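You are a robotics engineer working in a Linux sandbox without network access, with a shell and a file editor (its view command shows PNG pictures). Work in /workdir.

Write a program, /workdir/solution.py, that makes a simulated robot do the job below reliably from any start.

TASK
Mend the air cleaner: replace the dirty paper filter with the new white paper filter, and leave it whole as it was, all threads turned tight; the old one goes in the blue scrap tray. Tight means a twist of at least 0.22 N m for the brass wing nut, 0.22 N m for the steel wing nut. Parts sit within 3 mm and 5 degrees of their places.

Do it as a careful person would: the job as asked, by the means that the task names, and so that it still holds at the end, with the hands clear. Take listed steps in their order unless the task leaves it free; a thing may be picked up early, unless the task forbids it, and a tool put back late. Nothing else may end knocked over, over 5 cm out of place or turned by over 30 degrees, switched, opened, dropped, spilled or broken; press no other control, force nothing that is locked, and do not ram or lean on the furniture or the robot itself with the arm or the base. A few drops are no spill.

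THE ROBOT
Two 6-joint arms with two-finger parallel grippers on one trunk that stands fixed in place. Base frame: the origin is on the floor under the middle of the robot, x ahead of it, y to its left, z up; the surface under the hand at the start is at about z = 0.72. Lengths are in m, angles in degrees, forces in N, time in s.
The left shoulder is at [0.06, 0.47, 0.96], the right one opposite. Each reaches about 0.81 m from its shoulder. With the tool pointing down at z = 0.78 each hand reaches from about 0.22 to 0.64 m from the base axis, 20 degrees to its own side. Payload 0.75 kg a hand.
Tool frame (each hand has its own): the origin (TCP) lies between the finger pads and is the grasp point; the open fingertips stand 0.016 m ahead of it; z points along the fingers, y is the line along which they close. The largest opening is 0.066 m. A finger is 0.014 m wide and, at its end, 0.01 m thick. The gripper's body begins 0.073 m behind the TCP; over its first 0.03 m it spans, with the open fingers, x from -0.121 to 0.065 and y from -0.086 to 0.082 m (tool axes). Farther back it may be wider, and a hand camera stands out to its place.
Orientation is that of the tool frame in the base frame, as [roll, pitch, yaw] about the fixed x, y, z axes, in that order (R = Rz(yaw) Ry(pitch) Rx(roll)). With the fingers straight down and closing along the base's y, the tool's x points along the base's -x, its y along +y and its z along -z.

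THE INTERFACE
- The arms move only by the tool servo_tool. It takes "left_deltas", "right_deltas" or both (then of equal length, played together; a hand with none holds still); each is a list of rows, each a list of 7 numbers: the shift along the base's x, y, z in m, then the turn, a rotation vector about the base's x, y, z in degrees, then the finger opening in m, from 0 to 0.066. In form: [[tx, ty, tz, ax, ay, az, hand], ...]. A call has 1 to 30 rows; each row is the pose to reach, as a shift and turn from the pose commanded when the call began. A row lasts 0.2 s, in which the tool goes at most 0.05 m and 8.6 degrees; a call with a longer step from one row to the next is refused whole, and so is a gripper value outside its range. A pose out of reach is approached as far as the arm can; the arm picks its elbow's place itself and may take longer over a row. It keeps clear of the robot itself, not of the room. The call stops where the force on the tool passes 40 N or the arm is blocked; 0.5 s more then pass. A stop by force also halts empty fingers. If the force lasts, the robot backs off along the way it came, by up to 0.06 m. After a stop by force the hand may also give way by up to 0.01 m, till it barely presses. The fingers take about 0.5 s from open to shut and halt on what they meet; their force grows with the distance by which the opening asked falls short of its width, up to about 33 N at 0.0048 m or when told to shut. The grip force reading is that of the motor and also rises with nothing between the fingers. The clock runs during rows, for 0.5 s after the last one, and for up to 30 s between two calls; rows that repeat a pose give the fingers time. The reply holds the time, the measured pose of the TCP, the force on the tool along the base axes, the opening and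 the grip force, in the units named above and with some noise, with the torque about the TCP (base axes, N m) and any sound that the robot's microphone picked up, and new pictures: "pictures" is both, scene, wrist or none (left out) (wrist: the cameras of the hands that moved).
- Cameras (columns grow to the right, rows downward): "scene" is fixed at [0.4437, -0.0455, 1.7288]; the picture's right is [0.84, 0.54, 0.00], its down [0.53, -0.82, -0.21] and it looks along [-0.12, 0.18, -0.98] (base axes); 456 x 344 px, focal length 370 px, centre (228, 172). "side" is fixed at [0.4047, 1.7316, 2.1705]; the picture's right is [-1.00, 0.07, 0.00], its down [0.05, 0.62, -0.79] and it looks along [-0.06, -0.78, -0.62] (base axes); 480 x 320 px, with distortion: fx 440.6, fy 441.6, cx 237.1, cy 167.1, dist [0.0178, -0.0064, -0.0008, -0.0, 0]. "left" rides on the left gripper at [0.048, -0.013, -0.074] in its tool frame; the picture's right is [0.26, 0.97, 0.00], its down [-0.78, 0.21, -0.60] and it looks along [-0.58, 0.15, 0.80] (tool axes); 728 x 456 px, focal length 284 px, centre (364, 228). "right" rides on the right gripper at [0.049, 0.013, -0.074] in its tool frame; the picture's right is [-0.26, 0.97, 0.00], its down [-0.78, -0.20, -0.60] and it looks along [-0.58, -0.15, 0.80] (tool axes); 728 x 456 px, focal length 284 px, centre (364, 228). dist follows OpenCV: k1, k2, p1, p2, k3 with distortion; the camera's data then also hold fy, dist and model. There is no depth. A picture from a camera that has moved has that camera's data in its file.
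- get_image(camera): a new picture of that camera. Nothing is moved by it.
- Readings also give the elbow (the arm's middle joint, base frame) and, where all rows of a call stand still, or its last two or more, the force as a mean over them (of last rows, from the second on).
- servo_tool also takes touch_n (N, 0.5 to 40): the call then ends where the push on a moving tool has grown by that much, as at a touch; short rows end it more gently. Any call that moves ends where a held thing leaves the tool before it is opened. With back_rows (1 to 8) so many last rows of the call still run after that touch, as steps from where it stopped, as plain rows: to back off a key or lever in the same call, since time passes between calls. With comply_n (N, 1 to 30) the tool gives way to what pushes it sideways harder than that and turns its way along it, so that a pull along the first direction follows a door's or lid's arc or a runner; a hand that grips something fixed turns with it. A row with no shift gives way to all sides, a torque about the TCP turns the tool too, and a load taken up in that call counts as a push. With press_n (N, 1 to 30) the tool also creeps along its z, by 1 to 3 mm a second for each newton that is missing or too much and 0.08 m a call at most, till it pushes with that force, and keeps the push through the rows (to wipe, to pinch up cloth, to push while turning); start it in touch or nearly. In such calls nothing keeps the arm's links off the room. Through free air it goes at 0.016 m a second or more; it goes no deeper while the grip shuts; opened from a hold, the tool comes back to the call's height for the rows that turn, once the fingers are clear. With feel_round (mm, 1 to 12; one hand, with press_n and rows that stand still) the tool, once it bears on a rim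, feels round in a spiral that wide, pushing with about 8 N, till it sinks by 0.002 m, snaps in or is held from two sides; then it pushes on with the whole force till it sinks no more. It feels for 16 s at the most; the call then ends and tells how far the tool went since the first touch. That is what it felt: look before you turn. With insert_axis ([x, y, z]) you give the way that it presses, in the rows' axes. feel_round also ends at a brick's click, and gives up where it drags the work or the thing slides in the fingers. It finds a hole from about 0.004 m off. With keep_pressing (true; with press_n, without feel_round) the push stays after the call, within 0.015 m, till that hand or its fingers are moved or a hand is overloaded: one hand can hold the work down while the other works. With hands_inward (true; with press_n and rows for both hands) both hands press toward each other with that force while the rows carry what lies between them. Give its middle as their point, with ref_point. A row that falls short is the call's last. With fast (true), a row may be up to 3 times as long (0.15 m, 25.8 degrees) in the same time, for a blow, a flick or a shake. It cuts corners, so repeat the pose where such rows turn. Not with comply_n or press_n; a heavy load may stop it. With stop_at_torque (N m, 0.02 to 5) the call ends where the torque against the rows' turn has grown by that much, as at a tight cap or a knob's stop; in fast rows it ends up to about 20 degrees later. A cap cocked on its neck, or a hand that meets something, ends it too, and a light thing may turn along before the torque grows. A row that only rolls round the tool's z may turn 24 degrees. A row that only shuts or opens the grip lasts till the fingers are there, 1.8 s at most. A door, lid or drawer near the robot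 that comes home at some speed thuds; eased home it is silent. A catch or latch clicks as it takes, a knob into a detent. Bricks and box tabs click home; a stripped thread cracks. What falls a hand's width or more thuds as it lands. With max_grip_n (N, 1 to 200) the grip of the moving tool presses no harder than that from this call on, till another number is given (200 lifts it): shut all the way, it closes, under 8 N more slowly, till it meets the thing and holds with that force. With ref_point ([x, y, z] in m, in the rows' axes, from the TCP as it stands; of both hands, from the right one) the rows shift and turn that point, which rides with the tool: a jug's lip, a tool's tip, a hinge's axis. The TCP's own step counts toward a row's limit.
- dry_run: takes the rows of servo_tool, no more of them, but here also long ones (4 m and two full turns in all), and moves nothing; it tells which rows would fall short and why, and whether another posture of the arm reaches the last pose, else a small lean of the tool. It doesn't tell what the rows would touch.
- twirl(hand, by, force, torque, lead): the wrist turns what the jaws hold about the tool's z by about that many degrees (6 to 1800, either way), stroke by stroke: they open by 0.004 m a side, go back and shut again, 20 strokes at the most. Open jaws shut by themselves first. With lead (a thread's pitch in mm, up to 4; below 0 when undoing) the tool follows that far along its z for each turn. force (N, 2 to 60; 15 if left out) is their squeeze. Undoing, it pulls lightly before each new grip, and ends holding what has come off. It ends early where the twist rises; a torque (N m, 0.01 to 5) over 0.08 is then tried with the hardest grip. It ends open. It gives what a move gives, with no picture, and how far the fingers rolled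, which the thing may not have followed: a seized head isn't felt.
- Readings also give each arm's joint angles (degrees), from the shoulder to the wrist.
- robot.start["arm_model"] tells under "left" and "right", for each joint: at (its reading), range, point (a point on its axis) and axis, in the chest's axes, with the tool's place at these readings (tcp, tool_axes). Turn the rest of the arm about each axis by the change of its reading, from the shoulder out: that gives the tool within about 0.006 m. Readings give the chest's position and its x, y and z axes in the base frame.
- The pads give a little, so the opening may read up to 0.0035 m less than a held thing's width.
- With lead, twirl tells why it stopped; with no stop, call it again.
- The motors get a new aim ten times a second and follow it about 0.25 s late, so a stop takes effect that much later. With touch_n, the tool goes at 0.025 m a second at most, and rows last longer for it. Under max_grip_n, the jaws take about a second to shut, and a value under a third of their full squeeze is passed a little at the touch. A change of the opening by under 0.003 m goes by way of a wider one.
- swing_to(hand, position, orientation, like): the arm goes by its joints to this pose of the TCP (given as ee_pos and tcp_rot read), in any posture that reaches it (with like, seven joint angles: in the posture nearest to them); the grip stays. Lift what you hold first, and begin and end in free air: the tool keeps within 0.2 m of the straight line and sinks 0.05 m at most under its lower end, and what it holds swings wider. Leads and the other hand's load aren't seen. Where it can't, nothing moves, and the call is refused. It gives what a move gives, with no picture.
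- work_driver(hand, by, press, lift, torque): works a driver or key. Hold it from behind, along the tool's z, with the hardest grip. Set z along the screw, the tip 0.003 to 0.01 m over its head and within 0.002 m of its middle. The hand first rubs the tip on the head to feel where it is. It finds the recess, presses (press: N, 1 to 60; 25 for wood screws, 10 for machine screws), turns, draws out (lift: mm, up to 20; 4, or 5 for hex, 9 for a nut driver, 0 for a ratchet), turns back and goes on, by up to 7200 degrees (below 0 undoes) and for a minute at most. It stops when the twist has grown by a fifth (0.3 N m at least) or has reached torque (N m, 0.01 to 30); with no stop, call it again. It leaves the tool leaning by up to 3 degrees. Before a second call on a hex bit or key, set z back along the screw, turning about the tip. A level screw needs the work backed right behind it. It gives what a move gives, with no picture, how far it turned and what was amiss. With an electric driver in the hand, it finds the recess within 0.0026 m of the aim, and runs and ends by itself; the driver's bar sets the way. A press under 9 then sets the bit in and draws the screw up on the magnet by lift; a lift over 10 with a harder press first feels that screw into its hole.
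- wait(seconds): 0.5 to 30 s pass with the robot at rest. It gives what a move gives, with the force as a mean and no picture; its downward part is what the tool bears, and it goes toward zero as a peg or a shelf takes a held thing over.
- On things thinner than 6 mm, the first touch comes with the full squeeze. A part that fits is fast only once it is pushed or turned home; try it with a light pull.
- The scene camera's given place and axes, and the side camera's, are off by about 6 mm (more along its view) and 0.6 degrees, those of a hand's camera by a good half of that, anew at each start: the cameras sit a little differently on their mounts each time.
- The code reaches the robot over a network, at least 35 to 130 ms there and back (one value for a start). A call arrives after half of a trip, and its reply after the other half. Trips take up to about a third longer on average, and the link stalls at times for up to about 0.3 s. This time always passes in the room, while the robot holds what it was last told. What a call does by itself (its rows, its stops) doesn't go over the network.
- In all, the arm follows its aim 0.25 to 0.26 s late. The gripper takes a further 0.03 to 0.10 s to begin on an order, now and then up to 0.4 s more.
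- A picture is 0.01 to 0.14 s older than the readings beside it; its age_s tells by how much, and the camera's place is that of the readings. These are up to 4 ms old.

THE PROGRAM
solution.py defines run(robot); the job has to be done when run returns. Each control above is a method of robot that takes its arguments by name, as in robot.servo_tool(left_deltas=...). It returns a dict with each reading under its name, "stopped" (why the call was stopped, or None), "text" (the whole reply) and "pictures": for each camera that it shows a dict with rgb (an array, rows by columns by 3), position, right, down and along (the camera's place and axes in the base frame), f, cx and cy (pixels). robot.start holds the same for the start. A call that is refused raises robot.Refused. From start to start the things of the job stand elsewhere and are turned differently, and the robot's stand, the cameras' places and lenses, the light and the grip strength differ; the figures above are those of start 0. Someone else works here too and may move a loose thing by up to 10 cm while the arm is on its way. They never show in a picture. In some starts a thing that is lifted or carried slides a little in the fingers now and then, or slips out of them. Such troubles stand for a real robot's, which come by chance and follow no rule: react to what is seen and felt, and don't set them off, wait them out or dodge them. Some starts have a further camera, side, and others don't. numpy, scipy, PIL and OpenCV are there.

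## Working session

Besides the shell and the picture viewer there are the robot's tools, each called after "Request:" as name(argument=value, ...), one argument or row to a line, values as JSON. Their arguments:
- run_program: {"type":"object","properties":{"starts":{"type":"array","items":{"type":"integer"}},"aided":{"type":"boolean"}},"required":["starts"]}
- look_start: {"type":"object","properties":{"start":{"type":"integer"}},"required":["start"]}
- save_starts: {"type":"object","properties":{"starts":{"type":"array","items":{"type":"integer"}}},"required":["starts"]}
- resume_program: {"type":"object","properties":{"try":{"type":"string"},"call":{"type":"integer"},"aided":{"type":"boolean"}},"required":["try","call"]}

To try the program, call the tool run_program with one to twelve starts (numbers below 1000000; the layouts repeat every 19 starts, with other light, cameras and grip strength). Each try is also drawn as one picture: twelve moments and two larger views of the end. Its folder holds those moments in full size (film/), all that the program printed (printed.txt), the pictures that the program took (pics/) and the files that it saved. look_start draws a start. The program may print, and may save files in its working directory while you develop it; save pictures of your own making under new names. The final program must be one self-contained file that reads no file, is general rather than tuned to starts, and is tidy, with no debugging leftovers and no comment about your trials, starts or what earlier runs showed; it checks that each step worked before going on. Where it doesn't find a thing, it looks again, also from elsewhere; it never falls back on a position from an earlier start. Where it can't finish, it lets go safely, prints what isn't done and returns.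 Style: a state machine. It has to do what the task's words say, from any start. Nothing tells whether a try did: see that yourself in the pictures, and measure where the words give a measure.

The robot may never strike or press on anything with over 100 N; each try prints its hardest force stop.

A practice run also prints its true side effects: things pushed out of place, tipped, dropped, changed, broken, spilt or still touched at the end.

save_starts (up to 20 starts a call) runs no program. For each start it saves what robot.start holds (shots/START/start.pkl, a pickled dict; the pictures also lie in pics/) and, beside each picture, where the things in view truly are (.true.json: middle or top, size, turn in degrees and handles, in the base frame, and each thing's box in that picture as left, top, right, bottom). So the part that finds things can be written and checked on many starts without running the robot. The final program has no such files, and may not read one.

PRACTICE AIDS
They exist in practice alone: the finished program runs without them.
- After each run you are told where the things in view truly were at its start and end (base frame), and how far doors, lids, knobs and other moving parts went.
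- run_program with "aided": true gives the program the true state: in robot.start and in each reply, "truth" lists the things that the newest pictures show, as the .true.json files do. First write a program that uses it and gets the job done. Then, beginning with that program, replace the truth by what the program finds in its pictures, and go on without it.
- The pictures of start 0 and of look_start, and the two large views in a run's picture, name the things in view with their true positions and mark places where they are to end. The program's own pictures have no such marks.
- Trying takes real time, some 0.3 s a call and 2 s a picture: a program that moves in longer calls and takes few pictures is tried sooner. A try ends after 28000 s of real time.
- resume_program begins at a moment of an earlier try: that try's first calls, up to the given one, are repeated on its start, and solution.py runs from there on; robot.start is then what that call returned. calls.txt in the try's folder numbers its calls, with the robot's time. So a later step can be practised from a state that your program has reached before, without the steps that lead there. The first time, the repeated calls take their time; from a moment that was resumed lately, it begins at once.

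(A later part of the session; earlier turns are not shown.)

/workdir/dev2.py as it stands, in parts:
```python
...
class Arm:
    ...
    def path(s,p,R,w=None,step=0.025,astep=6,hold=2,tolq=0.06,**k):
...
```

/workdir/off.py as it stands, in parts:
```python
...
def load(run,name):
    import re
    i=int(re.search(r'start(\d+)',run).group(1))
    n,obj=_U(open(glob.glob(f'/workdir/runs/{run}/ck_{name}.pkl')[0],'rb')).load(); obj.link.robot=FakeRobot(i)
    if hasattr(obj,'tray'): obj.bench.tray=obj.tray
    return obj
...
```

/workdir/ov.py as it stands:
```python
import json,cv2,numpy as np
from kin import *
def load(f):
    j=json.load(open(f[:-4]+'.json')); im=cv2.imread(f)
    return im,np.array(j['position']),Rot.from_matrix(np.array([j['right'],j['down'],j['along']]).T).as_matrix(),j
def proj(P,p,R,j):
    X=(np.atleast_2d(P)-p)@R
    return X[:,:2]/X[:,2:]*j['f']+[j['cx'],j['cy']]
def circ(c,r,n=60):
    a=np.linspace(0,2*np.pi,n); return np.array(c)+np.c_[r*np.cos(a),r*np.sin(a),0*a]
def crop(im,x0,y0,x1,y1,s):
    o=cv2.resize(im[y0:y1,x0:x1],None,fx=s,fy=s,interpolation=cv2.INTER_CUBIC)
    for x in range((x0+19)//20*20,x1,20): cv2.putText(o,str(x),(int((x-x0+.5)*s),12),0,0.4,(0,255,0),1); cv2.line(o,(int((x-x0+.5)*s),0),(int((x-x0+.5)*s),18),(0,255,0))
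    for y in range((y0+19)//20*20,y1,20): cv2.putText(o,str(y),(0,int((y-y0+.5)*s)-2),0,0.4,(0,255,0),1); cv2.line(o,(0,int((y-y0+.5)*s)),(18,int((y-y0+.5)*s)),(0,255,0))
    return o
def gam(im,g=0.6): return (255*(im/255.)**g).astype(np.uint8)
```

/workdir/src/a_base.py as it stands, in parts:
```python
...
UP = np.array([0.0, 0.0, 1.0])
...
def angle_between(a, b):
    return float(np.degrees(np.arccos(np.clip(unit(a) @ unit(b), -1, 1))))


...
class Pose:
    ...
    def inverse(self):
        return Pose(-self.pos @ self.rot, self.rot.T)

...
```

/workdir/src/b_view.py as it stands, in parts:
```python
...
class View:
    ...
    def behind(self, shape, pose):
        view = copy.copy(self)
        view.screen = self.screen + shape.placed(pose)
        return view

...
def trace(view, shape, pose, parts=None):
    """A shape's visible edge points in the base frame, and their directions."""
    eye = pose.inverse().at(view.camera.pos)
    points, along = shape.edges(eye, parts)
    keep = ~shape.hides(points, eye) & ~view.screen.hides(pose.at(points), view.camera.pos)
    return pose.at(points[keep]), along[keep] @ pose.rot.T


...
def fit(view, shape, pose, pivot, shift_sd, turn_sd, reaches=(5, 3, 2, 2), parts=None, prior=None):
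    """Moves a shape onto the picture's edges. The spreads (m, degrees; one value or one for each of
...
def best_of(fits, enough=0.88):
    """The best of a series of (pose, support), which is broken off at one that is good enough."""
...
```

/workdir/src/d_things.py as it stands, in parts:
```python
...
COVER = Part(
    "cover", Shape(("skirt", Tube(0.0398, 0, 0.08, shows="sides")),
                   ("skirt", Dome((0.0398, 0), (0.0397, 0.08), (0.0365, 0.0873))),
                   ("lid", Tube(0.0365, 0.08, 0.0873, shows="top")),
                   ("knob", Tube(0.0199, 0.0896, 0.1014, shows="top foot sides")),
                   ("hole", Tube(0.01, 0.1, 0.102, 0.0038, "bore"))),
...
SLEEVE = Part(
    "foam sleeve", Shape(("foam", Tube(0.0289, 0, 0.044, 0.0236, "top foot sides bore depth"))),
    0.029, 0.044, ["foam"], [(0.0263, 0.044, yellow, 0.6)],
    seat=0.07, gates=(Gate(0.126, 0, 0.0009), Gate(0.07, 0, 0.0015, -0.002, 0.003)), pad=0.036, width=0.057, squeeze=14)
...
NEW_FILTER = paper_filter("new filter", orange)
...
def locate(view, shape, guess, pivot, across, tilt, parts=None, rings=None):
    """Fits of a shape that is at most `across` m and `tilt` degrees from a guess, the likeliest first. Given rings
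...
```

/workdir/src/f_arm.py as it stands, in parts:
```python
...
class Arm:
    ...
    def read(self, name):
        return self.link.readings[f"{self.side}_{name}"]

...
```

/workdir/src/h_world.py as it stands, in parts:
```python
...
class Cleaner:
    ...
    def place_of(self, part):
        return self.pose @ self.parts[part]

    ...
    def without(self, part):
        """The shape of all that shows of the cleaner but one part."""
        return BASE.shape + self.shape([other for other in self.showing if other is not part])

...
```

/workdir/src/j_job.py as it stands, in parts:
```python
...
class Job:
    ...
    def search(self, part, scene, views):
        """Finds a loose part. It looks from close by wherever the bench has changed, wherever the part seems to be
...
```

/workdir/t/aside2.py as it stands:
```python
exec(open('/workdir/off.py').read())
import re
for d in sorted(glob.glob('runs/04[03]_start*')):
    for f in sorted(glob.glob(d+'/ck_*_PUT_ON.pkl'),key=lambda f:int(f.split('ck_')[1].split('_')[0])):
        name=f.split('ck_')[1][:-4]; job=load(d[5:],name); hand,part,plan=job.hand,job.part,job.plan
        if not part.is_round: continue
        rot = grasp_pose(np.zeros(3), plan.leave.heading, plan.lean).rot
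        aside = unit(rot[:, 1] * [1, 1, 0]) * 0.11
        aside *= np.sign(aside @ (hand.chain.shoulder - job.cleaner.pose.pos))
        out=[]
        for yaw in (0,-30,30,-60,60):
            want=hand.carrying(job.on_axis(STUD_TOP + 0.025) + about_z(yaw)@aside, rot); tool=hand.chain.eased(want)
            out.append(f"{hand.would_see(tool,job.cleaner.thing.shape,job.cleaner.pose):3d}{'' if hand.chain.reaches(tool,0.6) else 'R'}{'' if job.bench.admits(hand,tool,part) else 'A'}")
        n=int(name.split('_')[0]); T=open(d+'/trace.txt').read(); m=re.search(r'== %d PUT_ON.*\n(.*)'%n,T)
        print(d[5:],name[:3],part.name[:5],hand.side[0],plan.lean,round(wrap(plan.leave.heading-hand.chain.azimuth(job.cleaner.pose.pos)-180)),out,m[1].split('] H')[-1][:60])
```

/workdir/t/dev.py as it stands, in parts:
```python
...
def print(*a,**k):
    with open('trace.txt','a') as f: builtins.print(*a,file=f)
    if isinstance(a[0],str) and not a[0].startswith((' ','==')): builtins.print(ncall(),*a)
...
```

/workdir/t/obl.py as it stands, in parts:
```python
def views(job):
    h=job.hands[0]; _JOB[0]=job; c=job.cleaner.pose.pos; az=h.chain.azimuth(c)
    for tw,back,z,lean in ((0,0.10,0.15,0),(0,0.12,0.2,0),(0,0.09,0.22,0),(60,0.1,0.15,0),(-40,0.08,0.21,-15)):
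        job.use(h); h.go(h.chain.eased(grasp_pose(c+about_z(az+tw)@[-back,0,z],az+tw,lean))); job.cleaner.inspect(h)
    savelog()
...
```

```bash
cd /workdir; cat devh.py t/dev.py; cat t/uns.py | head -30
```

```text
# ======== development harness
import pickle, time, os
np.set_printoptions(precision=4,suppress=True,linewidth=200,legacy='1.25')
LOG=[]; CALL0=[0]
_call=Link.call
def _logged(self,name,**k):
    try: o=_call(self,name,**k)
    except Trouble:
        LOG.append((name,k,None)); raise
    LOG.append((name,k,{a:b for a,b in o.items() if a!='pictures'})); return o
Link.call=_logged
def ncall(): return CALL0[0]+len(LOG)
def extra(o): return ' | '.join(l for l in o['text'].split('\n') if not l.startswith(('left_','right_','time_s','chest','left joints','right joints')))
def show(a,tag=''):
    print(ncall(),tag,a.read('ee_pos'),a.read('tcp_rot'),'F',a.read('contact_force'),'M',a.read('moment'),'w',a.read('width'),a.read('gripper_force'),'j7',a.read('joint angles')[6],extra(a.link.readings))
def perr(P,G): return np.round((P.pos-G.pos)*1000,1),np.round(np.degrees(turn_vector(P.rot@G.rot.T)),1)
def savelog(): pickle.dump(LOG,open('log.pkl','wb'))
Link.__getstate__=lambda s:{'readings':{k:v for k,v in s.readings.items() if k!='pictures'}}
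_G=globals()
def _named(o):
    for n,v in _G.items():
        if v is o and not n.startswith('_'): return n
class _P(pickle.Pickler):
    def persistent_id(s,o):
        if isinstance(o,Enum): return 'State.'+o.name
        if isinstance(o,Thing) or (callable(o) and getattr(o,'__module__','')==_G['__name__'] and hasattr(o,'__name__')): return _named(o)
class _U(pickle.Unpickler):
    def persistent_load(s,n): return eval(n,_G)
def ckpt(name,obj):
    with open(f'ck_{name}.pkl','wb') as f: _P(f).dump((ncall(),obj))
def restore(robot,run,name):
    import glob
    n,obj=_U(open(glob.glob(f'/workdir/runs/{run}*/ck_{name}.pkl')[0],'rb')).load(); CALL0[0]=n
    L=obj['L'] if isinstance(obj,dict) else obj.link
    if hasattr(obj,'tray'): obj.bench.tray=obj.tray
    L.robot=robot; return obj
def truth(L,name):
    for t in L.readings.get('truth',[]):
        if name in t['name']: return t
def ptruth(L,*names):
    for n in names:
        t=truth(L,n)
        if t: print('     truth',t['name'],t.get('centre'),'yaw',t.get('yaw'),'tilt',t.get('tilt'),t.get('size'),t.get('foot_top_z'))
Planner.failures=Counter()
Job.detours=Counter(); Stop.axis=UP
# ---- tracing
_T0=time.time(); _JOB=[None]
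import builtins
def print(*a,**k):
    with open('trace.txt','a') as f: builtins.print(*a,file=f)
    if isinstance(a[0],str) and not a[0].startswith((' ','==')): builtins.print(ncall(),*a)
def _mm(v): return np.round(np.asarray(v)*1000,1)
TN={'steel wing nut':'steel','brass wing nut':'brass','cover':'cover','foam sleeve':'foam','dirty filter':'dirty','new filter':'white'}
def tline(L,names=None):
    b=truth(L,'cleaner base'); out=[]
    for k,n in TN.items():
        t=truth(L,n)
        if t and (names is None or k in names):
            c=np.array(t['centre']); rel=b is not None and np.linalg.norm(c[:2]-b['centre'][:2])<0.03
            out.append(f"{n}{'@' if rel else ' '}{np.round((c[:2]-(b['centre'][:2] if rel else 0))*1000).astype(int)} z{round((t['foot_top_z'][0]-0.72)*1000)} t{t.get('tilt')}"+(f" y{t.get('yaw')}" if 'nut' in k else ''))
    if b and 'truth' in L.readings: out.append(f"base {b['centre'][:2]} y{b['yaw']}")
    return ' | '.join(out)
def _wrap(cls,name,after):
    f=getattr(cls,name)
    def g(self,*a,**k):
        n=ncall(); t=time.process_time()
        try: r=f(self,*a,**k)
        except Trouble:
            after(self,'TROUBLE',n,a,k); raise
        after(self,r,n,a,k); return r
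    setattr(cls,name,g)
_fit=fit; _SUP=[]
def fit(*a,**k):
    r=_fit(*a,**k); _SUP.append(round(r[1],2)); return r
def _sups():
    s=list(_SUP); _SUP.clear(); return ' '.join(map(str,s if len(s)<12 else s[:4]+['..',len(s),'..']+s[-5:]))
_look=Hand.look; _VIEWS=[]
def _look2(self):
    v=_look(self); self._n=ncall(); return v
Hand.look=_look2
def _seth(self,view):
    n=len(_SUP); _sh0(self,view); best=max(_SUP[n:]); _SUP[n:]=[f'H{best}/{len(_SUP)-n}']
_sh0=Hand.see_hold; Hand.see_hold=_seth
def _sep(self,*a):
    n=len(_SUP); r=_sp0(self,*a); best=max(_SUP[n:]); _SUP[n:]=[f'{a[2].name[0]}{best}'+('' if r else '!')]; return r
_sp0=Cleaner.see_part; Cleaner.see_part=_sep
def _rec(h,items): 
    _VIEWS.append((h._n,h.side,h.pose.pos,h.pose.rot,h.mount.pos,h.mount.rot,h.read('width'),items)); pickle.dump(_VIEWS,open('views.pkl','wb'))
def _it(t,P): return (_named(t),P.pos,P.rot)
def _insp(c,r,n,a,k):
    h=a[0]
    print(f" {ncall()} inspect {'ok' if isinstance(r,View) else r} site {_mm(c.pose.pos)} y{c.pose.yaw:.1f} sag {np.degrees(h.sag).round(1)}",' '.join(f"{p.name[:5]}{_mm(c.parts[p].pos)}" for p in c.showing),
      (f"HELD {_mm((c.pose.inverse()@h.held).pos)} tilt {_mm(c.pose.rot.T@h.held.axis*0.0573)[:2]} hold {_mm(h.hold.pos)}" if h.part else ''),_sups())
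    if 'truth' in h.link.readings: print('        T',tline(h.link))
    _rec(h,[_it(BASE,c.pose)]+[_it(p,c.place_of(p)) for p in c.showing]+([_it(h.part,h.held)] if h.part else []))
_wrap(Cleaner,'inspect',_insp)
def _sob(j,r,n,a,k):
    print(f" {ncall()} bench {r if r=='TROUBLE' else (_mm(r.pos),round(r.yaw))}",'' if r=='TROUBLE' or not r.tilted else r.axis.round(2),_sups(),'T',tline(j.link,[j.part.name])); _rec(j.hand,[] if r=='TROUBLE' else [_it(j.part,r)])
_wrap(Job,'see_on_bench',_sob)
def _sh(h,r,n,a,k):
    if r=='TROUBLE' or not a[0].screen.pieces:
        print(f" {ncall()} hold {r or ''} {_mm(h.hold.pos)} ax {np.degrees(h.hold.axis[:2]).round(1)} w {h.read('width')}",_sups(),'T',tline(h.link,[h.part.name])); _rec(h,[_it(h.part,h.held)])
_wrap(Hand,'see_hold',_sh)
_wrap(Arm,'trim',lambda s,r,n,a,k: print(f" {ncall()} trim {ncall()-n} rounds left {_mm(s.steps_to(a[0],a[1])[1])}"))
_wrap(Arm,'slide',lambda s,r,n,a,k: print(f" {ncall()} slide {r} off {_mm(s.pose.pos-a[0].pos)} F {s.read('contact_force')}"+(f" h {_JOB[0].height*1000:.1f}" if s.part else '')))
_wrap(Arm,'dip',lambda s,r,n,a,k: print(f" {ncall()} dip F {s.read('contact_force')} h {_JOB[0].height*1000:.1f} at {_mm((_JOB[0].cleaner.pose.inverse()@s.pose).at(a[0]))}"))
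_wrap(Arm,'grip',lambda s,r,n,a,k: print(f" {ncall()} grip {a} w {s.read('width')} f {s.read('gripper_force')}"))
_wrap(Job,'turn_to',lambda j,r,n,a,k: print(f" {ncall()} turn {r} roll {j.hand.angles[5]:.1f} tw {j.hand.twist:.2f} w {j.hand.read('width')} at {_mm(j.hand.pose.pos-j.cleaner.pose.pos)} F {j.hand.read('contact_force')}"))
def _cr(j,r,n,a,k): print(f" {ncall()} creep {r} idle {a[0]:.2f}",[(round(-o[j.hand.side+'_joint angles'][6]*j.hand.outward,1),o[j.hand.side+'_moment'][2]) for _,_,o in LOG[n-CALL0[0]:] if o])
_wrap(Job,'creep',_cr)
_wrap(Cleaner,'bears',lambda s,r,n,a,k: print(f' {ncall()} bears {a[1].name} {r}',_mm(s.parts[a[1]].pos-UP*a[1].seat) if r is True else '',_sups()))
_wrap(Job,'search',lambda s,r,n,a,k: print(f' {ncall()} search {a[0].name}',r if r=='TROUBLE' else (_mm(r.pos),r.axis.round(2),round(r.yaw)),_sups(),'T',tline(s.link,[a[0].name])))
_lf=loose_fits
def loose_fits(v,part,point,reach):
    h=next(h for h in _JOB[0].hands if not h.resting); _SUP.clear(); R=[]
    for r in _lf(v,part,point,reach):
        R.append(r)
        if r[1]>0.86: break
    r,s=best_of(R); print(f' {ncall()} loose {h.side} at {_mm(point)}',r and (_mm(r.pos),r.axis.round(2)),_sups()); _rec(h,[_it(part,r)] if r else []); return R
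def _sc(c,r,n,a,k):
    m=len(_SUP); P=c.parts[a[2]]; print(f' {ncall()} crooked {a[2].name} {r} {_mm(P.pos)} ax {P.axis.round(2)}',_sups())
_wrap(Cleaner,'see_crooked',_sc)
def _tb(name):
    f=getattr(Job,name)
    def g(self):
        try: return f(self)
        except Trouble: raise
        except Exception:
            import traceback; print('BUG '+traceback.format_exc()); raise
    setattr(Job,name,g)
for _s in State:
    if _s is not State.END: _tb(_s.name.lower())
_step=Job.step
def _step2(self):
    _JOB[0]=self; tag=f"{ncall()}_{self.state.name}"
    print(f"== {ncall()} {self.state.name} {self.part.name if self.part else ''} sim {self.link.readings['time_s']:.0f} real {time.time()-_T0:.0f}",flush=True)
    if self.first_scene: self.first_scene._slopes={}
    if self.state not in (State.LEAVE,): ckpt(tag,self)
    was=self.state; _step(self)
    if was is State.CHOOSE and self.plan: p=self.plan; print('   plan',p.hand.side,'lean',p.lean,'take',round(wrap(p.take.heading)),p.take.spot,'slanting'*p.take.slanting,'leave',round(wrap(p.leave.heading)),p.leave.spot)
    savelog()
Job.step=_step2
_ft=find_tray
def find_tray(*a):
    r=_ft(*a); print(f' {ncall()} tray',_mm(a[1].pos),r and _mm(r.pos)); return r
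def resume(robot,run,name,stop=None):
    job=restore(robot,run,name)
    while job.state is not State.END and not (stop and stop(job)): job.step()
exec(open('/workdir/off.py').read())
run,a,b=sys.argv[1],int(sys.argv[2]),int(sys.argv[3]); side=sys.argv[4]
L=pickle.load(open(f'runs/{run}/log.pkl','rb'))
for n in range(a,b):
    name,k,o=L[n-1]
    if name!='servo_tool': print(n,name); continue
    rows=np.array(k[side+'_deltas']); 
    T={t['name']:t for t in o.get('truth',[])}
    print(n,len(rows),(rows[-1,:3]*1000).round(1),rows[-1,3:6].round(0),rows[-1,6],k.get('stop_at_torque',''),'|',(np.array(o[side+'_ee_pos'])*1000).round(1),o[side+'_tcp_rot'],'F',o[side+'_contact_force'],'M',o[side+'_moment'],'w',o[side+'_width'],'J',np.array(o[side+'_joint angles'])[[1,3,5,6]],o['stopped'] or '',extra(o)[:100] if o['stopped'] else '')
```

```bash
cd /workdir; cat src/a_base.py src/b_view.py
```

```text
import copy
from collections import Counter
from contextlib import suppress
from dataclasses import dataclass, field
from enum import Enum, auto
from functools import cache
from itertools import product

import cv2
import numpy as np
from scipy.spatial.transform import Rotation

UP = np.array([0.0, 0.0, 1.0])


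# ---------------------------------------------------------------- geometry

def turn(vector):
    """Rotation matrix of a rotation vector in radians."""
    return cv2.Rodrigues(np.asarray(vector, float))[0]


def turn_vector(matrix):
    return Rotation.from_matrix(matrix).as_rotvec()


def about_z(degrees):
    return turn(UP * np.radians(degrees))


def about_y(degrees):
    return turn([0, np.radians(degrees), 0])


def unit(v):
    return v / np.maximum(np.linalg.norm(v, axis=-1, keepdims=True), 1e-12)


def wrap(angle, period=360.0):
    return (angle + period / 2) % period - period / 2


def bearing(v):
    return float(np.degrees(np.arctan2(v[1], v[0])))


def angle_between(a, b):
    return float(np.degrees(np.arccos(np.clip(unit(a) @ unit(b), -1, 1))))


def tilt_onto(a, b):
    """The smallest rotation that takes direction a to direction b."""
    return turn(unit(np.cross(a, b)) * np.radians(angle_between(a, b)))


def in_batches(function, rows, size):
    return np.concatenate([function(batch) for batch in np.array_split(rows, len(rows) // size + 1)])


class Pose:
    def __init__(self, pos=(0, 0, 0), rot=None):
        self.pos = np.array(pos, float)
        self.rot = np.eye(3) if rot is None else np.array(rot, float)

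    def __matmul__(self, other):
        return Pose(self.at(other.pos), self.rot @ other.rot)

    def at(self, points):
        return np.asarray(points, float) @ self.rot.T + self.pos

    def inverse(self):
        return Pose(-self.pos @ self.rot, self.rot.T)

    def shifted(self, step):
        return Pose(self.pos + step, self.rot)

    def turned(self, rot, pivot):
        return Pose(pivot + rot @ (self.pos - pivot), rot @ self.rot)

    @property
    def axis(self):
        return self.rot[:, 2]

    @property
    def tilted(self):
        return angle_between(self.axis, UP) > 7

    @property
    def yaw(self):
        return bearing(self.rot[:, 0])


# ---------------------------------------------------------------- pictures

SKIN = 0.0002
NO_SHIFT = np.zeros((1, 3))


class View:
    """A picture with its camera's pose. `blind` marks the pixels covered by the robot's own fingers,
    and `screen` is whatever else is known to stand in the way."""

    def __init__(self, picture):
        self.rgb = np.ascontiguousarray(picture["rgb"][:, :, :3]).astype(np.uint8)
        axes = np.array([picture["right"], picture["down"], picture["along"]], float).T
        self.camera = Pose(picture["position"], Rotation.from_matrix(axes).as_matrix())
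        self.focal = np.array([picture["f"], picture.get("fy", picture["f"])], float)
        self.centre = np.array([picture["cx"], picture["cy"]], float) - 0.5
        self.soft = cv2.GaussianBlur(self.rgb.astype(np.float32), (0, 0), 0.7)
        self.blind = np.zeros(self.rgb.shape[:2], np.uint8)
        self.screen = Shape()
        self._slopes = {}

    def behind(self, shape, pose):
        view = copy.copy(self)
        view.screen = self.screen + shape.placed(pose)
        return view

    def project(self, points):
        local = (points - self.camera.pos) @ self.camera.rot
        return local[..., :2] / np.maximum(local[..., 2:], 1e-3) * self.focal + self.centre

    def clear(self, pixels, margin=3):
        rows, cols = self.blind.shape
        x, y = np.round(pixels[..., 0]).astype(int), np.round(pixels[..., 1]).astype(int)
        inside = (x >= margin) & (x < cols - margin) & (y >= margin) & (y < rows - margin)
        return inside & (self.blind[np.clip(y, 0, rows - 1), np.clip(x, 0, cols - 1)] == 0)

    def sample(self, pixels, image=None):
        """Values at a two-dimensional array of pixels."""
        return cv2.remap(self.soft if image is None else image, pixels.astype(np.float32), None, cv2.INTER_LINEAR,
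                         borderMode=cv2.BORDER_REPLICATE)

    def shows(self, points, colour):
        """Which of a two-dimensional array of points lie on pixels of a colour."""
        return colour(*np.moveaxis(self.sample(self.project(points)), -1, 0))

    def share(self, points, shifts, colour):
        """For each shift of some points, the share of those in view that have a colour."""
        def of_batch(batch):
            moved = points + batch[:, None]
            hidden = self.screen.hides(moved.reshape(-1, 3), self.camera.pos).reshape(len(batch), -1)
            seen = self.clear(self.project(moved), 0) & ~hidden
            return (self.shows(moved, colour) & seen).sum(1) / np.maximum(seen.sum(1), 3)
        return in_batches(of_batch, shifts, 4000)

    def edge_field(self, blur):
        """Edge directions as doubled-angle vectors, of length near 1 at any clear edge."""
        if blur not in self._slopes:
            tone = cv2.GaussianBlur(np.log(self.soft + 30), (0, 0), 0.6)
            gx, gy = (cv2.Sobel(tone, cv2.CV_32F, *d, scale=1 / 8) for d in ((1, 0), (0, 1)))
            field = np.dstack([(gx * gx - gy * gy).mean(2), 2 * (gx * gy).mean(2)])
            size = np.linalg.norm(field, axis=2, keepdims=True)
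            field = field / (size + 0.06 ** 2) * (self.blind == 0)[:, :, None]
            self._slopes[blur] = cv2.GaussianBlur(field.astype(np.float32), (0, 0), blur)
        return self._slopes[blur]


class Tube:
    """An upright cylinder, with a bore if one is given. `shows` names the edges that stand out."""

    def __init__(self, radius, low, high, bore=0.0, shows="top foot sides bore"):
        self.radius, self.low, self.high, self.bore, self.shows = radius, low, high, bore, shows.split()

    def edges(self, eye):
        """Points on the edges as seen from the eye, and the edges' directions."""
        rings = {"top": (self.radius, self.high), "foot": (self.radius, self.low),
                 "bore": (self.bore, self.high), "depth": (self.bore, self.low)}
        edges = [circle(*rings[name]) for name in self.shows if name in rings and rings[name][0] > 0]
        distance = np.hypot(*eye[:2])
        if "sides" in self.shows and distance > 1.1 * self.radius:
            for side in (-1, 1):
                angle = np.arctan2(eye[1], eye[0]) + side * np.arccos(self.radius / distance)
                foot = self.radius * np.array([np.cos(angle), np.sin(angle), 0])
                edges.append(line(foot + UP * self.low, foot + UP * self.high))
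        return edges

    def hides(self, points, eye):
        ray = eye - points
        rise = np.where(np.abs(ray[:, 2]) < 1e-9, 1e-9, ray[:, 2])
        ends = np.sort(np.clip((np.array([[self.low + SKIN], [self.high - SKIN]]) - points[:, 2]) / rise, 0, 1), axis=0)
        nearest = -(points[:, :2] * ray[:, :2]).sum(1) / np.maximum((ray[:, :2] ** 2).sum(1), 1e-12)
        shares = np.vstack([ends, np.clip(nearest, *ends)])
        gaps = np.linalg.norm(points[:, :2] + shares[:, :, None] * ray[:, :2], axis=2)
        margin = np.where(shares * np.linalg.norm(ray, axis=1) > 0.012, 0.0008, -SKIN)
        in_bore = np.all(gaps[:2] < self.bore - margin[:2], axis=0) & (self.bore > 0)
        return (ends[1] > ends[0]) & (gaps[2] < self.radius + margin[2]) & ~in_bore


class Dome:
    """A rounded shoulder, given as rings of (radius, height). Only its outline stands out."""

    def __init__(self, *rings):
        self.radii, self.heights = np.array(rings).T

    def edges(self, eye):
        out, along = circle(1.0, 0)
        beyond, over = (out @ eye)[:, None] - self.radii[:-1], eye[2] - self.heights
        bands = beyond * np.diff(self.heights) > over[:-1] * np.diff(self.radii)
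        facing = np.pad(bands, ((0, 0), (1, 1)), constant_values=(over[0] < 0, over[-1] > 0))
        at, ring = np.nonzero(np.diff(facing))
        return [(out[at] * self.radii[ring, None] + UP * self.heights[ring, None], along[at])]

    def hides(self, points, eye):
        return np.any([Tube(radius - 2 * SKIN, self.heights[0], height).hides(points, eye)
                       for radius, height in zip(self.radii[1:], self.heights[1:])], axis=0)


class Slab:
    """A convex polygon, its corners in counter-clockwise order, drawn out between two heights."""

    def __init__(self, corners, low, high):
        corners = np.asarray(corners, float)
        self.bottom, self.top = (np.column_stack([corners, np.full(len(corners), z)]) for z in (low, high))
        self.normals = np.vstack([unit(np.cross(np.roll(self.top, -1, 0) - self.top, UP)), UP, -UP])
        self.offsets = np.r_[(self.normals[:-2] * self.top).sum(1), high, -low]

    def edges(self, eye):
        """Points on the slab's outline as seen from the eye, and the outline's directions."""
        *sides, top, bottom = self.normals @ eye > self.offsets
        edges = []
        for i, side in enumerate(sides):
            for face, corners in ((top, self.top), (bottom, self.bottom)):
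                if face != side:
                    edges.append(line(corners[i], corners[(i + 1) % len(sides)]))
            if side != sides[i - 1]:
                edges.append(line(self.bottom[i], self.top[i]))
        return edges

    def hides(self, points, eye):
        outside = points @ self.normals.T - self.offsets + SKIN
        leaving = (eye - points) @ self.normals.T
        shares = -outside / np.where(np.abs(leaving) < 1e-12, 1e-12, leaving)
        return np.where(leaving < 0, shares, 0).max(1).clip(0) < np.where(leaving >= 0, shares, 1).min(1)


def line(a, b, count=None):
    count = count or int(np.clip(np.linalg.norm(b - a) / 0.0017, 2, 14))
    return a + (b - a) * ((np.arange(count) + 0.5) / count)[:, None], np.tile(unit(b - a), (count, 1))


def circle(radius, z, count=None):
    count = count or (16 if radius < 0.0055 else 32 if radius < 0.015 else 64)
    angles = np.linspace(0, 2 * np.pi, count, endpoint=False)
    out = np.column_stack([np.cos(angles), np.sin(angles), 0 * angles])
    return out * radius + UP * z, np.cross(UP, out)


class Shape:
    """Named solids, each with its pose, that may hide each other."""

    def __init__(self, *pieces):
        self.pieces = [(name, solid, pose[0] if pose else Pose()) for name, solid, *pose in pieces]

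    def __add__(self, other):
        return Shape(*self.pieces, *other.pieces)

    def placed(self, pose):
        return Shape(*[(name, solid, pose @ own) for name, solid, own in self.pieces])

    @property
    def names(self):
        return [name for name, _, _ in self.pieces]

    def edges(self, eye, names=None):
        edges = [(pose.at(points), along @ pose.rot.T)
                 for name, solid, pose in self.pieces if names is None or name in names
                 for points, along in solid.edges(pose.inverse().at(eye))]
        return [np.concatenate(column) for column in zip(*edges)]

    def hides(self, points, eye):
        hidden = np.zeros(len(points), bool)
        for _, solid, pose in self.pieces:
            hidden |= solid.hides(pose.inverse().at(points), pose.inverse().at(eye))
        return hidden


def trace(view, shape, pose, parts=None):
    """A shape's visible edge points in the base frame, and their directions."""
    eye = pose.inverse().at(view.camera.pos)
    points, along = shape.edges(eye, parts)
    keep = ~shape.hides(points, eye) & ~view.screen.hides(pose.at(points), view.camera.pos)
    return pose.at(points[keep]), along[keep] @ pose.rot.T


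def picture_normals(view, points, along):
    pixels = view.project(points)
    tangent = unit(view.project(points + along * 1e-4) - pixels)
    return pixels, tangent[..., ::-1] * [1, -1]


def nearest_edges(view, pixels, normals, reach):
    """For each pixel, the distance along its normal to the best edge, and that edge's clearness."""
    t = np.arange(-reach - 1, reach + 1.01, 0.5)
    line = pixels[:, None] + t[None, :, None] * normals[:, None]
    side = (normals[:, ::-1] * [1, -1])[:, None]
    profile = sum(view.sample(line + side * s) for s in (-1.2, 0, 1.2)) / 3
    slope = np.linalg.norm(profile[:, 2:] - profile[:, :-2], axis=2)
    before, here, after = slope[:, :-2], slope[:, 1:-1], slope[:, 2:]
    strength = here / (profile[:, 2:-2].mean(2) + 30)
    score = ((here >= before) & (here > after) & view.clear(line[:, 2:-2], 1)) * strength / (strength + 0.1)
    k = np.argmax(score * np.exp(-0.5 * (t[2:-2] / (0.8 * reach)) ** 2), axis=1)
    pick = np.arange(len(k)), k
    bend = np.minimum(before[pick] - 2 * here[pick] + after[pick], -1e-6)
    offset = t[2:-2][k] + 0.5 * np.clip(0.5 * (before[pick] - after[pick]) / bend, -1, 1)
    return offset, np.clip(score[pick] * 3 - 0.25, 0, 1)


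def fit(view, shape, pose, pivot, shift_sd, turn_sd, reaches=(5, 3, 2, 2), parts=None, prior=None):
    """Moves a shape onto the picture's edges. The spreads (m, degrees; one value or one for each of
    the shape's own axes) say how far it may stray from the prior pose. Returns the pose and its
    support: the share of its points that lie on an edge."""
    prior = prior or pose
    spread = np.r_[np.broadcast_to(shift_sd, 3), np.radians(np.broadcast_to(turn_sd, 3))] + 1e-7
    support = 0.0
    for reach in reaches:
        points, along = trace(view, shape, pose, parts)
        pixels, normals = picture_normals(view, points, along)
        seen = view.clear(pixels)
        if seen.sum() < 6:
            return pose, 0.0
        points, pixels, normals = points[seen], pixels[seen], normals[seen]
        offset, clearness = nearest_edges(view, pixels, normals, reach)
        arm = points - pose.at(pivot)
        motions = list(prior.rot.T) + [np.cross(axis, arm) for axis in prior.rot.T]
        slopes = np.column_stack([((view.project(points + m * 1e-5) - pixels) * normals).sum(1) * 1e5
                                  for m in motions])
        strayed = np.r_[(pose.at(pivot) - prior.at(pivot)) @ prior.rot,
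                        turn_vector(pose.rot @ prior.rot.T) @ prior.rot]
        step = np.zeros(6)
        for width in np.geomspace(reach, max(0.6, reach / 4), 5):
            weight = clearness / (1 + ((offset - slopes @ step) / width) ** 2) ** 2
            step = np.linalg.solve((slopes.T * weight) @ slopes + np.diag(spread ** -2.0),
                                   (slopes.T * weight) @ offset - strayed / spread ** 2)
        pose = pose.turned(turn(prior.rot @ step[3:]), pose.at(pivot)).shifted(prior.rot @ step[:3])
        support = float(np.mean((np.abs(offset - slopes @ step) < 1.0) & (clearness > 0.2)))
    return pose, support


def best_of(fits, enough=0.88):
    """The best of a series of (pose, support), which is broken off at one that is good enough."""
    best = None, 0.0
    for pose, support in fits:
        if support > best[1]:
            best = pose, support
        if support > enough:
            break
    return best


def found(fits, least=0.6, enough=0.8):
    """The pose of the best of some fits, or None if it has less than the least support."""
    pose, support = best_of(fits, enough)
    return pose if support > least else None


def agreement(view, points, along, blur):
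    """How well sets of edge points (sets, points, 3) lie along the picture's edges, one score a set."""
    pixels, normals = picture_normals(view, points, along)
    doubled = np.stack([normals[..., 0] ** 2 - normals[..., 1] ** 2, 2 * normals[..., 0] * normals[..., 1]], -1)
    return ((view.sample(pixels, view.edge_field(blur)) * doubled).sum(-1) * view.clear(pixels, 0)).mean(1)


def grid(*axes):
    return np.stack(np.meshgrid(*axes, indexing="ij"), -1).reshape(-1, len(axes))


def span(half, step):
    count = int(np.ceil(half / step))
    return np.arange(-count, count + 1) * step


def best_shifts(view, shape, pose, shifts, parts=None, blur=1.5):
    """The shape at each of the shifts, best first, with its score."""
    points, along = trace(view, shape, pose, parts)
    if len(points) == 0:
        return shifts, np.zeros(len(shifts))
    scores = in_batches(lambda batch: agreement(view, points + batch[:, None], along, blur), shifts, 300)
    order = np.argsort(-scores)
    return shifts[order], scores[order]


def likely_poses(view, shape, pose, shifts, apart, parts=None, count=3):
    """The few shifts of a pose in which a shape lies best on the picture's edges, some way apart."""
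    ranked = best_shifts(view, shape, pose, shifts, parts)[0]
    for _ in range(count):
        if len(ranked):
            yield pose.shifted(ranked[0])
            ranked = ranked[np.linalg.norm(ranked - ranked[0], axis=1) > apart]


def sight_shifts(view, point, across, depth, depth_step=0.004):
    """A grid of shifts across and along the line of sight to a point, about two pixels apart."""
    sight = point - view.camera.pos
    step = 2.0 * np.linalg.norm(sight) / view.focal[0]
    axes = tilt_onto(view.camera.axis, sight) @ view.camera.rot
    return grid(span(across, step), span(across, step), span(depth, depth_step)) @ axes.T


def best_turn(view, shape, pose, pivot, degrees, parts, blur=1.5):
    """The pose, turned about the pivot by up to so many degrees, in which the parts fit best."""
    points, along = trace(view, shape, pose, parts)
    if len(points) == 0:
        return pose
    centre = pose.at(pivot)
    vectors = np.radians(grid(span(degrees, 0.7), span(degrees, 0.7), span(degrees, 1.5))) @ pose.rot.T
    turns = Rotation.from_rotvec(vectors).as_matrix().transpose(0, 2, 1)
    arms = points - centre
    scores = in_batches(lambda batch: agreement(view, arms @ batch + centre, along @ batch, blur), turns, 300)
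    return pose.turned(turns[np.argmax(scores)].T, centre)
```

```bash
cd /workdir; ls runs/047_start160/pics | head -5; cat vv.py | head -30; cat > t/cock.py <<'E'
exec(open('/workdir/off.py').read())
import re,json
from PIL import Image
def getview(run,n,job):
    V=[v for v in pickle.load(open(f'runs/{run}/views.pkl','rb')) if v[0]==n][0]
    _,side,pos,rot,mp,mr,w,items=V
    L=pickle.load(open(f'runs/{run}/log.pkl','rb'))
    return V
E
grep -n "def " vv.py t/aside2.py | head
```

```text
000_left.json
000_left.png
000_right.json
000_right.png
000_scene.json
# vv.py run calls(comma) cols box scale : overlay of recorded fits
exec(open('/workdir/off.py').read())
import json
from mont import mont
from ov import gam
def picfile(run,n,off=0):
    d=glob.glob(f'/workdir/runs/{run}*')[0]; L=pickle.load(open(d+'/log.pkl','rb'))
    off=min(int(f.split('ck_')[1].split('_')[0]) for f in glob.glob(d+'/ck_*'))
    k=sum(1 for e in L[:n-off] if e[0]=='get_image')
    fs=[f for f in sorted(glob.glob(d+'/pics/*.png'),key=lambda f:int(os.path.basename(f).split('_')[0])) if not os.path.basename(f).startswith('000')]
    return fs[k-1]
def loadpic(f):
    j=json.load(open(f[:-4]+'.json')); j['rgb']=cv2.imread(f)[:,:,::-1].copy(); return j
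def recs(run): return pickle.load(open(glob.glob(f'/workdir/runs/{run}*')[0]+'/views.pkl','rb'))
def getview(run,n,off=0):
    r=[r for r in recs(run) if r[0]==n][-1]; v=View(loadpic(picfile(run,n,off))); v.tool=Pose(r[2],r[3]); v.camera=v.tool@Pose(r[4],r[5]); v.blind=finger_mask(v,v.tool,r[6]); v.width=r[6]
    return v,[(eval(a),Pose(b,c)) for a,b,c in r[7]]
def draw(view,items,box=None,sc=2,g=0.6,dots=True):
    im=gam(view.rgb[:,:,::-1],g).copy()
    x0,y0,x1,y1=box or (0,0,im.shape[1],im.shape[0])
    im=cv2.resize(im[y0:y1,x0:x1],None,fx=sc,fy=sc,interpolation=cv2.INTER_CUBIC)
    for i,((t,pose),col) in enumerate(zip(items,[(0,0,255),(0,255,0),(255,0,255),(255,255,0),(0,128,255)]*3)):
        v=view
        for k,(t2,p2) in enumerate(items):
            if k!=i: v=v.behind(t2.shape,p2)
        P,_=trace(v,t.shape,pose); U=view.project(P)
        for u in U[view.clear(U)]:
            if dots: cv2.circle(im,(int((u[0]-x0+.5)*sc*16-8),int((u[1]-y0+.5)*sc*16-8)),16,col,-1,cv2.LINE_AA,4)
    return im
if __name__=='__main__':
vv.py:6:def picfile(run,n,off=0):
vv.py:12:def loadpic(f):
vv.py:14:def recs(run): return pickle.load(open(glob.glob(f'/workdir/runs/{run}*')[0]+'/views.pkl','rb'))
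vv.py:15:def getview(run,n,off=0):
vv.py:18:def draw(view,items,box=None,sc=2,g=0.6,dots=True):
```

```bash
cd /workdir; cat > t/cock.py <<'E'
exec(open('/workdir/vv.py').read().split("if __name__")[0])
import re
name=sys.argv[1]; part={'cover':COVER,'foam':SLEEVE,'white':NEW_FILTER}[name]
for d in sorted(glob.glob('runs/04[037]_start*')+glob.glob('runs/039_start*')):
    run=os.path.basename(d); T=open(d+'/trace.txt').read()
    for m in re.finditer(r'== (\d+) CHECK %s.*?\n(.*?) (\d+) bears %s (.*?)\n'%(part.name,part.name),T,re.S):
        n=int(m[3]); t=re.search(name+r'@[^|]*',m[2])
        try: v,items=getview(run,n)
        except Exception as e: print(run,e); continue
        job=load(run,f'{m[1]}_CHECK'); c=job.cleaner; c.parts[part]=Pose(UP*part.seat); c.pose=items[0][1]
        vb=v.behind(part.shape,c.place_of(part))
        base,s0=fit(vb,c.without(part),c.pose,UP*0.1,0.003,(1.5,1.5,2),(3,2,2))
        base2,s1=best_of(locate(vb,c.without(part),c.pose,UP*0.06,0.005,3),0.95)
        b=base2 if s1>s0 else base
        vp=v.behind(c.without(part),b)
        p,s=best_of(locate(vp,part.shape,b@Pose(UP*part.seat),UP*part.pad,0.004,5),0.95)
        rel=b.inverse()@p
        print(run,n,m[4][:28].ljust(28),f'base {s0:.2f} {s1:.2f} | part {s:.2f} pos',(rel.pos*1000-UP*part.seat*1000).round(1),'tilt %.1f'%angle_between(rel.axis,UP),'|',t and t[0],flush=True)
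E
python3 t/cock.py cover
```

```text
039_start57 850 True [ 0.4 -0.   0.5] 0.91 c base 0.91 0.91 | part 0.89 pos [ 0.4 -0.1  0.6] tilt 0.2 | cover@[ 1 -1] z66 t0 
039_start58 635 True [ 0.1 -0.2  0.5] 0.74 c base 0.74 0.74 | part 0.89 pos [ 0.1 -0.2  0.6] tilt 0.1 | cover@[ 1 -1] z66 t0 
039_start63 627 True [ 1.  -0.1  2.8] 0.94 c base 0.92 0.93 | part 0.93 pos [0.8 1.7 2.5] tilt 1.7 | cover@[1 0] z68 t2 
039_start63 708 True [-0.8 -0.1 -0.3] 0.89 c base 0.90 0.89 | part 0.90 pos [-0.6 -0.4 -0.2] tilt 0.3 | cover@[0 1] z66 t0 
039_start66 643 True [ 1.   0.3 -0.5] 0.83 c base 0.83 0.83 | part 0.90 pos [ 1.1  0.  -0.5] tilt 0.5 | cover@[ 1 -1] z66 t0 
039_start71 807 True [0.  0.5 0.6] 0.92 c0.9 base 0.92 0.92 | part 0.92 pos [0.1 0.6 0.7] tilt 0.2 | cover@[0 1] z66 t0 
039_start72 684 True [-0.2  0.  -0.2] 0.91 c base 0.91 0.91 | part 0.89 pos [-0.  -0.1 -0.2] tilt 0.1 | cover@[1 0] z66 t0 
039_start74 698 True [-0.5 -0.5  0.7] 0.92 c base 0.92 0.93 | part 0.91 pos [-0.6 -0.4  0.7] tilt 0.2 | cover@[0 1] z66 t0 
040_start79 590 True [0.1 0.1 0.7] 0.93 c0.9 base 0.93 0.93 | part 0.90 pos [-0.1  0.2  0.9] tilt 0.2 | cover@[ 0 -1] z66 t0 
040_start83 656 True [-0.7  0.3  0.4] 0.88 c base 0.88 0.88 | part 0.88 pos [-0.4  0.3  0.3] tilt 0.4 | cover@[1 0] z66 t0 
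040_start84 599 True [-0.1  0.1  0.8] 0.93 c base 0.92 0.92 | part 0.89 pos [-0.2  0.1  0.9] tilt 0.1 | cover@[ 0 -1] z66 t0 
040_start87 645 True [-3.8 -2.3  2.5] 0.65 c base 0.62 0.87 | part 0.90 pos [-3.7  1.1  3. ] tilt 2.7 | cover@[0 2] z66 t3 
040_start87 974 True [-0.5 -0.6  0.3] 0.83 c base 0.82 0.87 | part 0.91 pos [-0.5 -1.3 -0.1] tilt 0.2 | cover@[-1  1] z66 t0 
040_start89 774 True [ 0.3 -0.9 -0.3] 0.92 c base 0.93 0.94 | part 0.94 pos [ 0.1 -0.8 -0.3] tilt 0.3 | cover@[ 0 -1] z66 t0 
040_start90 624 True [ 1.  -1.2  4.3] c0.8   base 0.94 0.93 | part 0.88 pos [-2.8  2.4  2.2] tilt 2.5 | cover@[0 1] z67 t3 
040_start90 716 True [0.3 0.3 0.4] 0.89 c0.8 base 0.89 0.89 | part 0.89 pos [0.3 0.5 0.3] tilt 0.2 | cover@[0 0] z66 t0 
040_start92 677 True [-0.1  0.   0.7] 0.91 c base 0.91 0.91 | part 0.89 pos [-0.   0.   0.7] tilt 0.2 | cover@[ 0 -1] z66 t0 
040_start94 659 True [-0.   0.1  0.7] 0.95 c base 0.95 0.95 | part 0.93 pos [-0.   0.1  0.7] tilt 0.1 | cover@[1 0] z66 t0 
043_start139 578 True [ 1.  -0.7  0.4] 0.92 c base 0.92 0.92 | part 0.91 pos [ 0.9 -0.7  0.5] tilt 0.1 | cover@[0 0] z66 t0 
043_start142 614 True [-0.   0.2  0.5] 0.89 c base 0.89 0.89 | part 0.90 pos [0.  0.2 0.6] tilt 0.2 | cover@[ 1 -1] z66 t0 
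043_start146 640 True [0.  0.6 0.2] 0.88 c0.8 base 0.88 0.88 | part 0.89 pos [-0.1  0.6  0.3] tilt 0.1 | cover@[ 0 -1] z66 t0 
043_start147 758 True [ 0.1 -0.5  0.1] 0.93 c base 0.93 0.93 | part 0.91 pos [ 0.2 -0.6  0.2] tilt 0.1 | cover@[0 0] z66 t0 
043_start150 641 True [0.3 0.3 0.6] 0.93 c0.8 base 0.93 0.93 | part 0.88 pos [0.2 0.4 0.5] tilt 0.2 | cover@[1 0] z66 t0 
043_start39 582 True [ 0.7 -1.1  0.1] 0.94 c base 0.93 0.94 | part 0.93 pos [ 1.4 -0.8 -0.2] tilt 0.4 | cover@[-1 -1] z66 t0 
043_start72 601 True [-0.3  0.   0.4] 0.87 c base 0.87 0.87 | part 0.87 pos [-0.   0.3  0.1] tilt 0.0 | cover@[0 0] z66 t0 
043_start87 623 True [0.  0.  0.8] 0.92 c0.9 base 0.92 0.92 | part 0.91 pos [ 0.1 -0.1  0.9] tilt 0.2 | cover@[ 1 -1] z66 t0 
047_start147 844 True [-0.2 -0.3  0.9] 0.96 c base 0.96 0.96 | part 0.92 pos [-0.3 -0.2  0.9] tilt 0.1 | cover@[1 1] z66 t0 
047_start152 657 True [ 0.4 -0.2  0.5] 0.92 c base 0.92 0.93 | part 0.91 pos [ 0.4 -0.3  0.6] tilt 0.1 | cover@[ 1 -1] z66 t0 
047_start153 636 True [ 0.3 -1.1  0.4] 0.94 c base 0.93 0.93 | part 0.91 pos [ 0.5 -0.9  0.4] tilt 0.3 | cover@[-1  0] z66 t0 
047_start157 786 True [ 0.4 -0.6  0.5] 0.88 c base 0.88 0.88 | part 0.87 pos [ 0.7 -0.3  0.3] tilt 0.1 | cover@[ 0 -1] z66 t0 
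047_start160 616 True [-1.4 -0.7  1.5] 0.66 c base 0.65 0.94 | part 0.88 pos [-2.6 -0.7  2.6] tilt 2.1 | cover@[0 1] z67 t2 
047_start165 701 True [-0.6  0.5  1.2] 0.88 c base 0.88 0.89 | part 0.83 pos [0.4 0.5 0.4] tilt 0.2 | cover@[1 0] z66 t0 
047_start166 694 True [-0.8 -0.1  0.4] 0.91 c base 0.91 0.91 | part 0.89 pos [-0.7 -0.1  0.4] tilt 0.2 | cover@[0 1] z66 t0 
047_start53 684 True [ 0.4 -0.1 -0.1] 0.88 c base 0.88 0.88 | part 0.89 pos [ 0.6 -0.1 -0.1] tilt 0.2 | cover@[ 1 -1] z66 t0 
047_start58 656 True [-1.1 -0.8  0.3] 0.91 c base 0.92 0.92 | part 0.86 pos [-0.9 -0.7  0.3] tilt 0.3 | cover@[-1  1] z66 t0 
```

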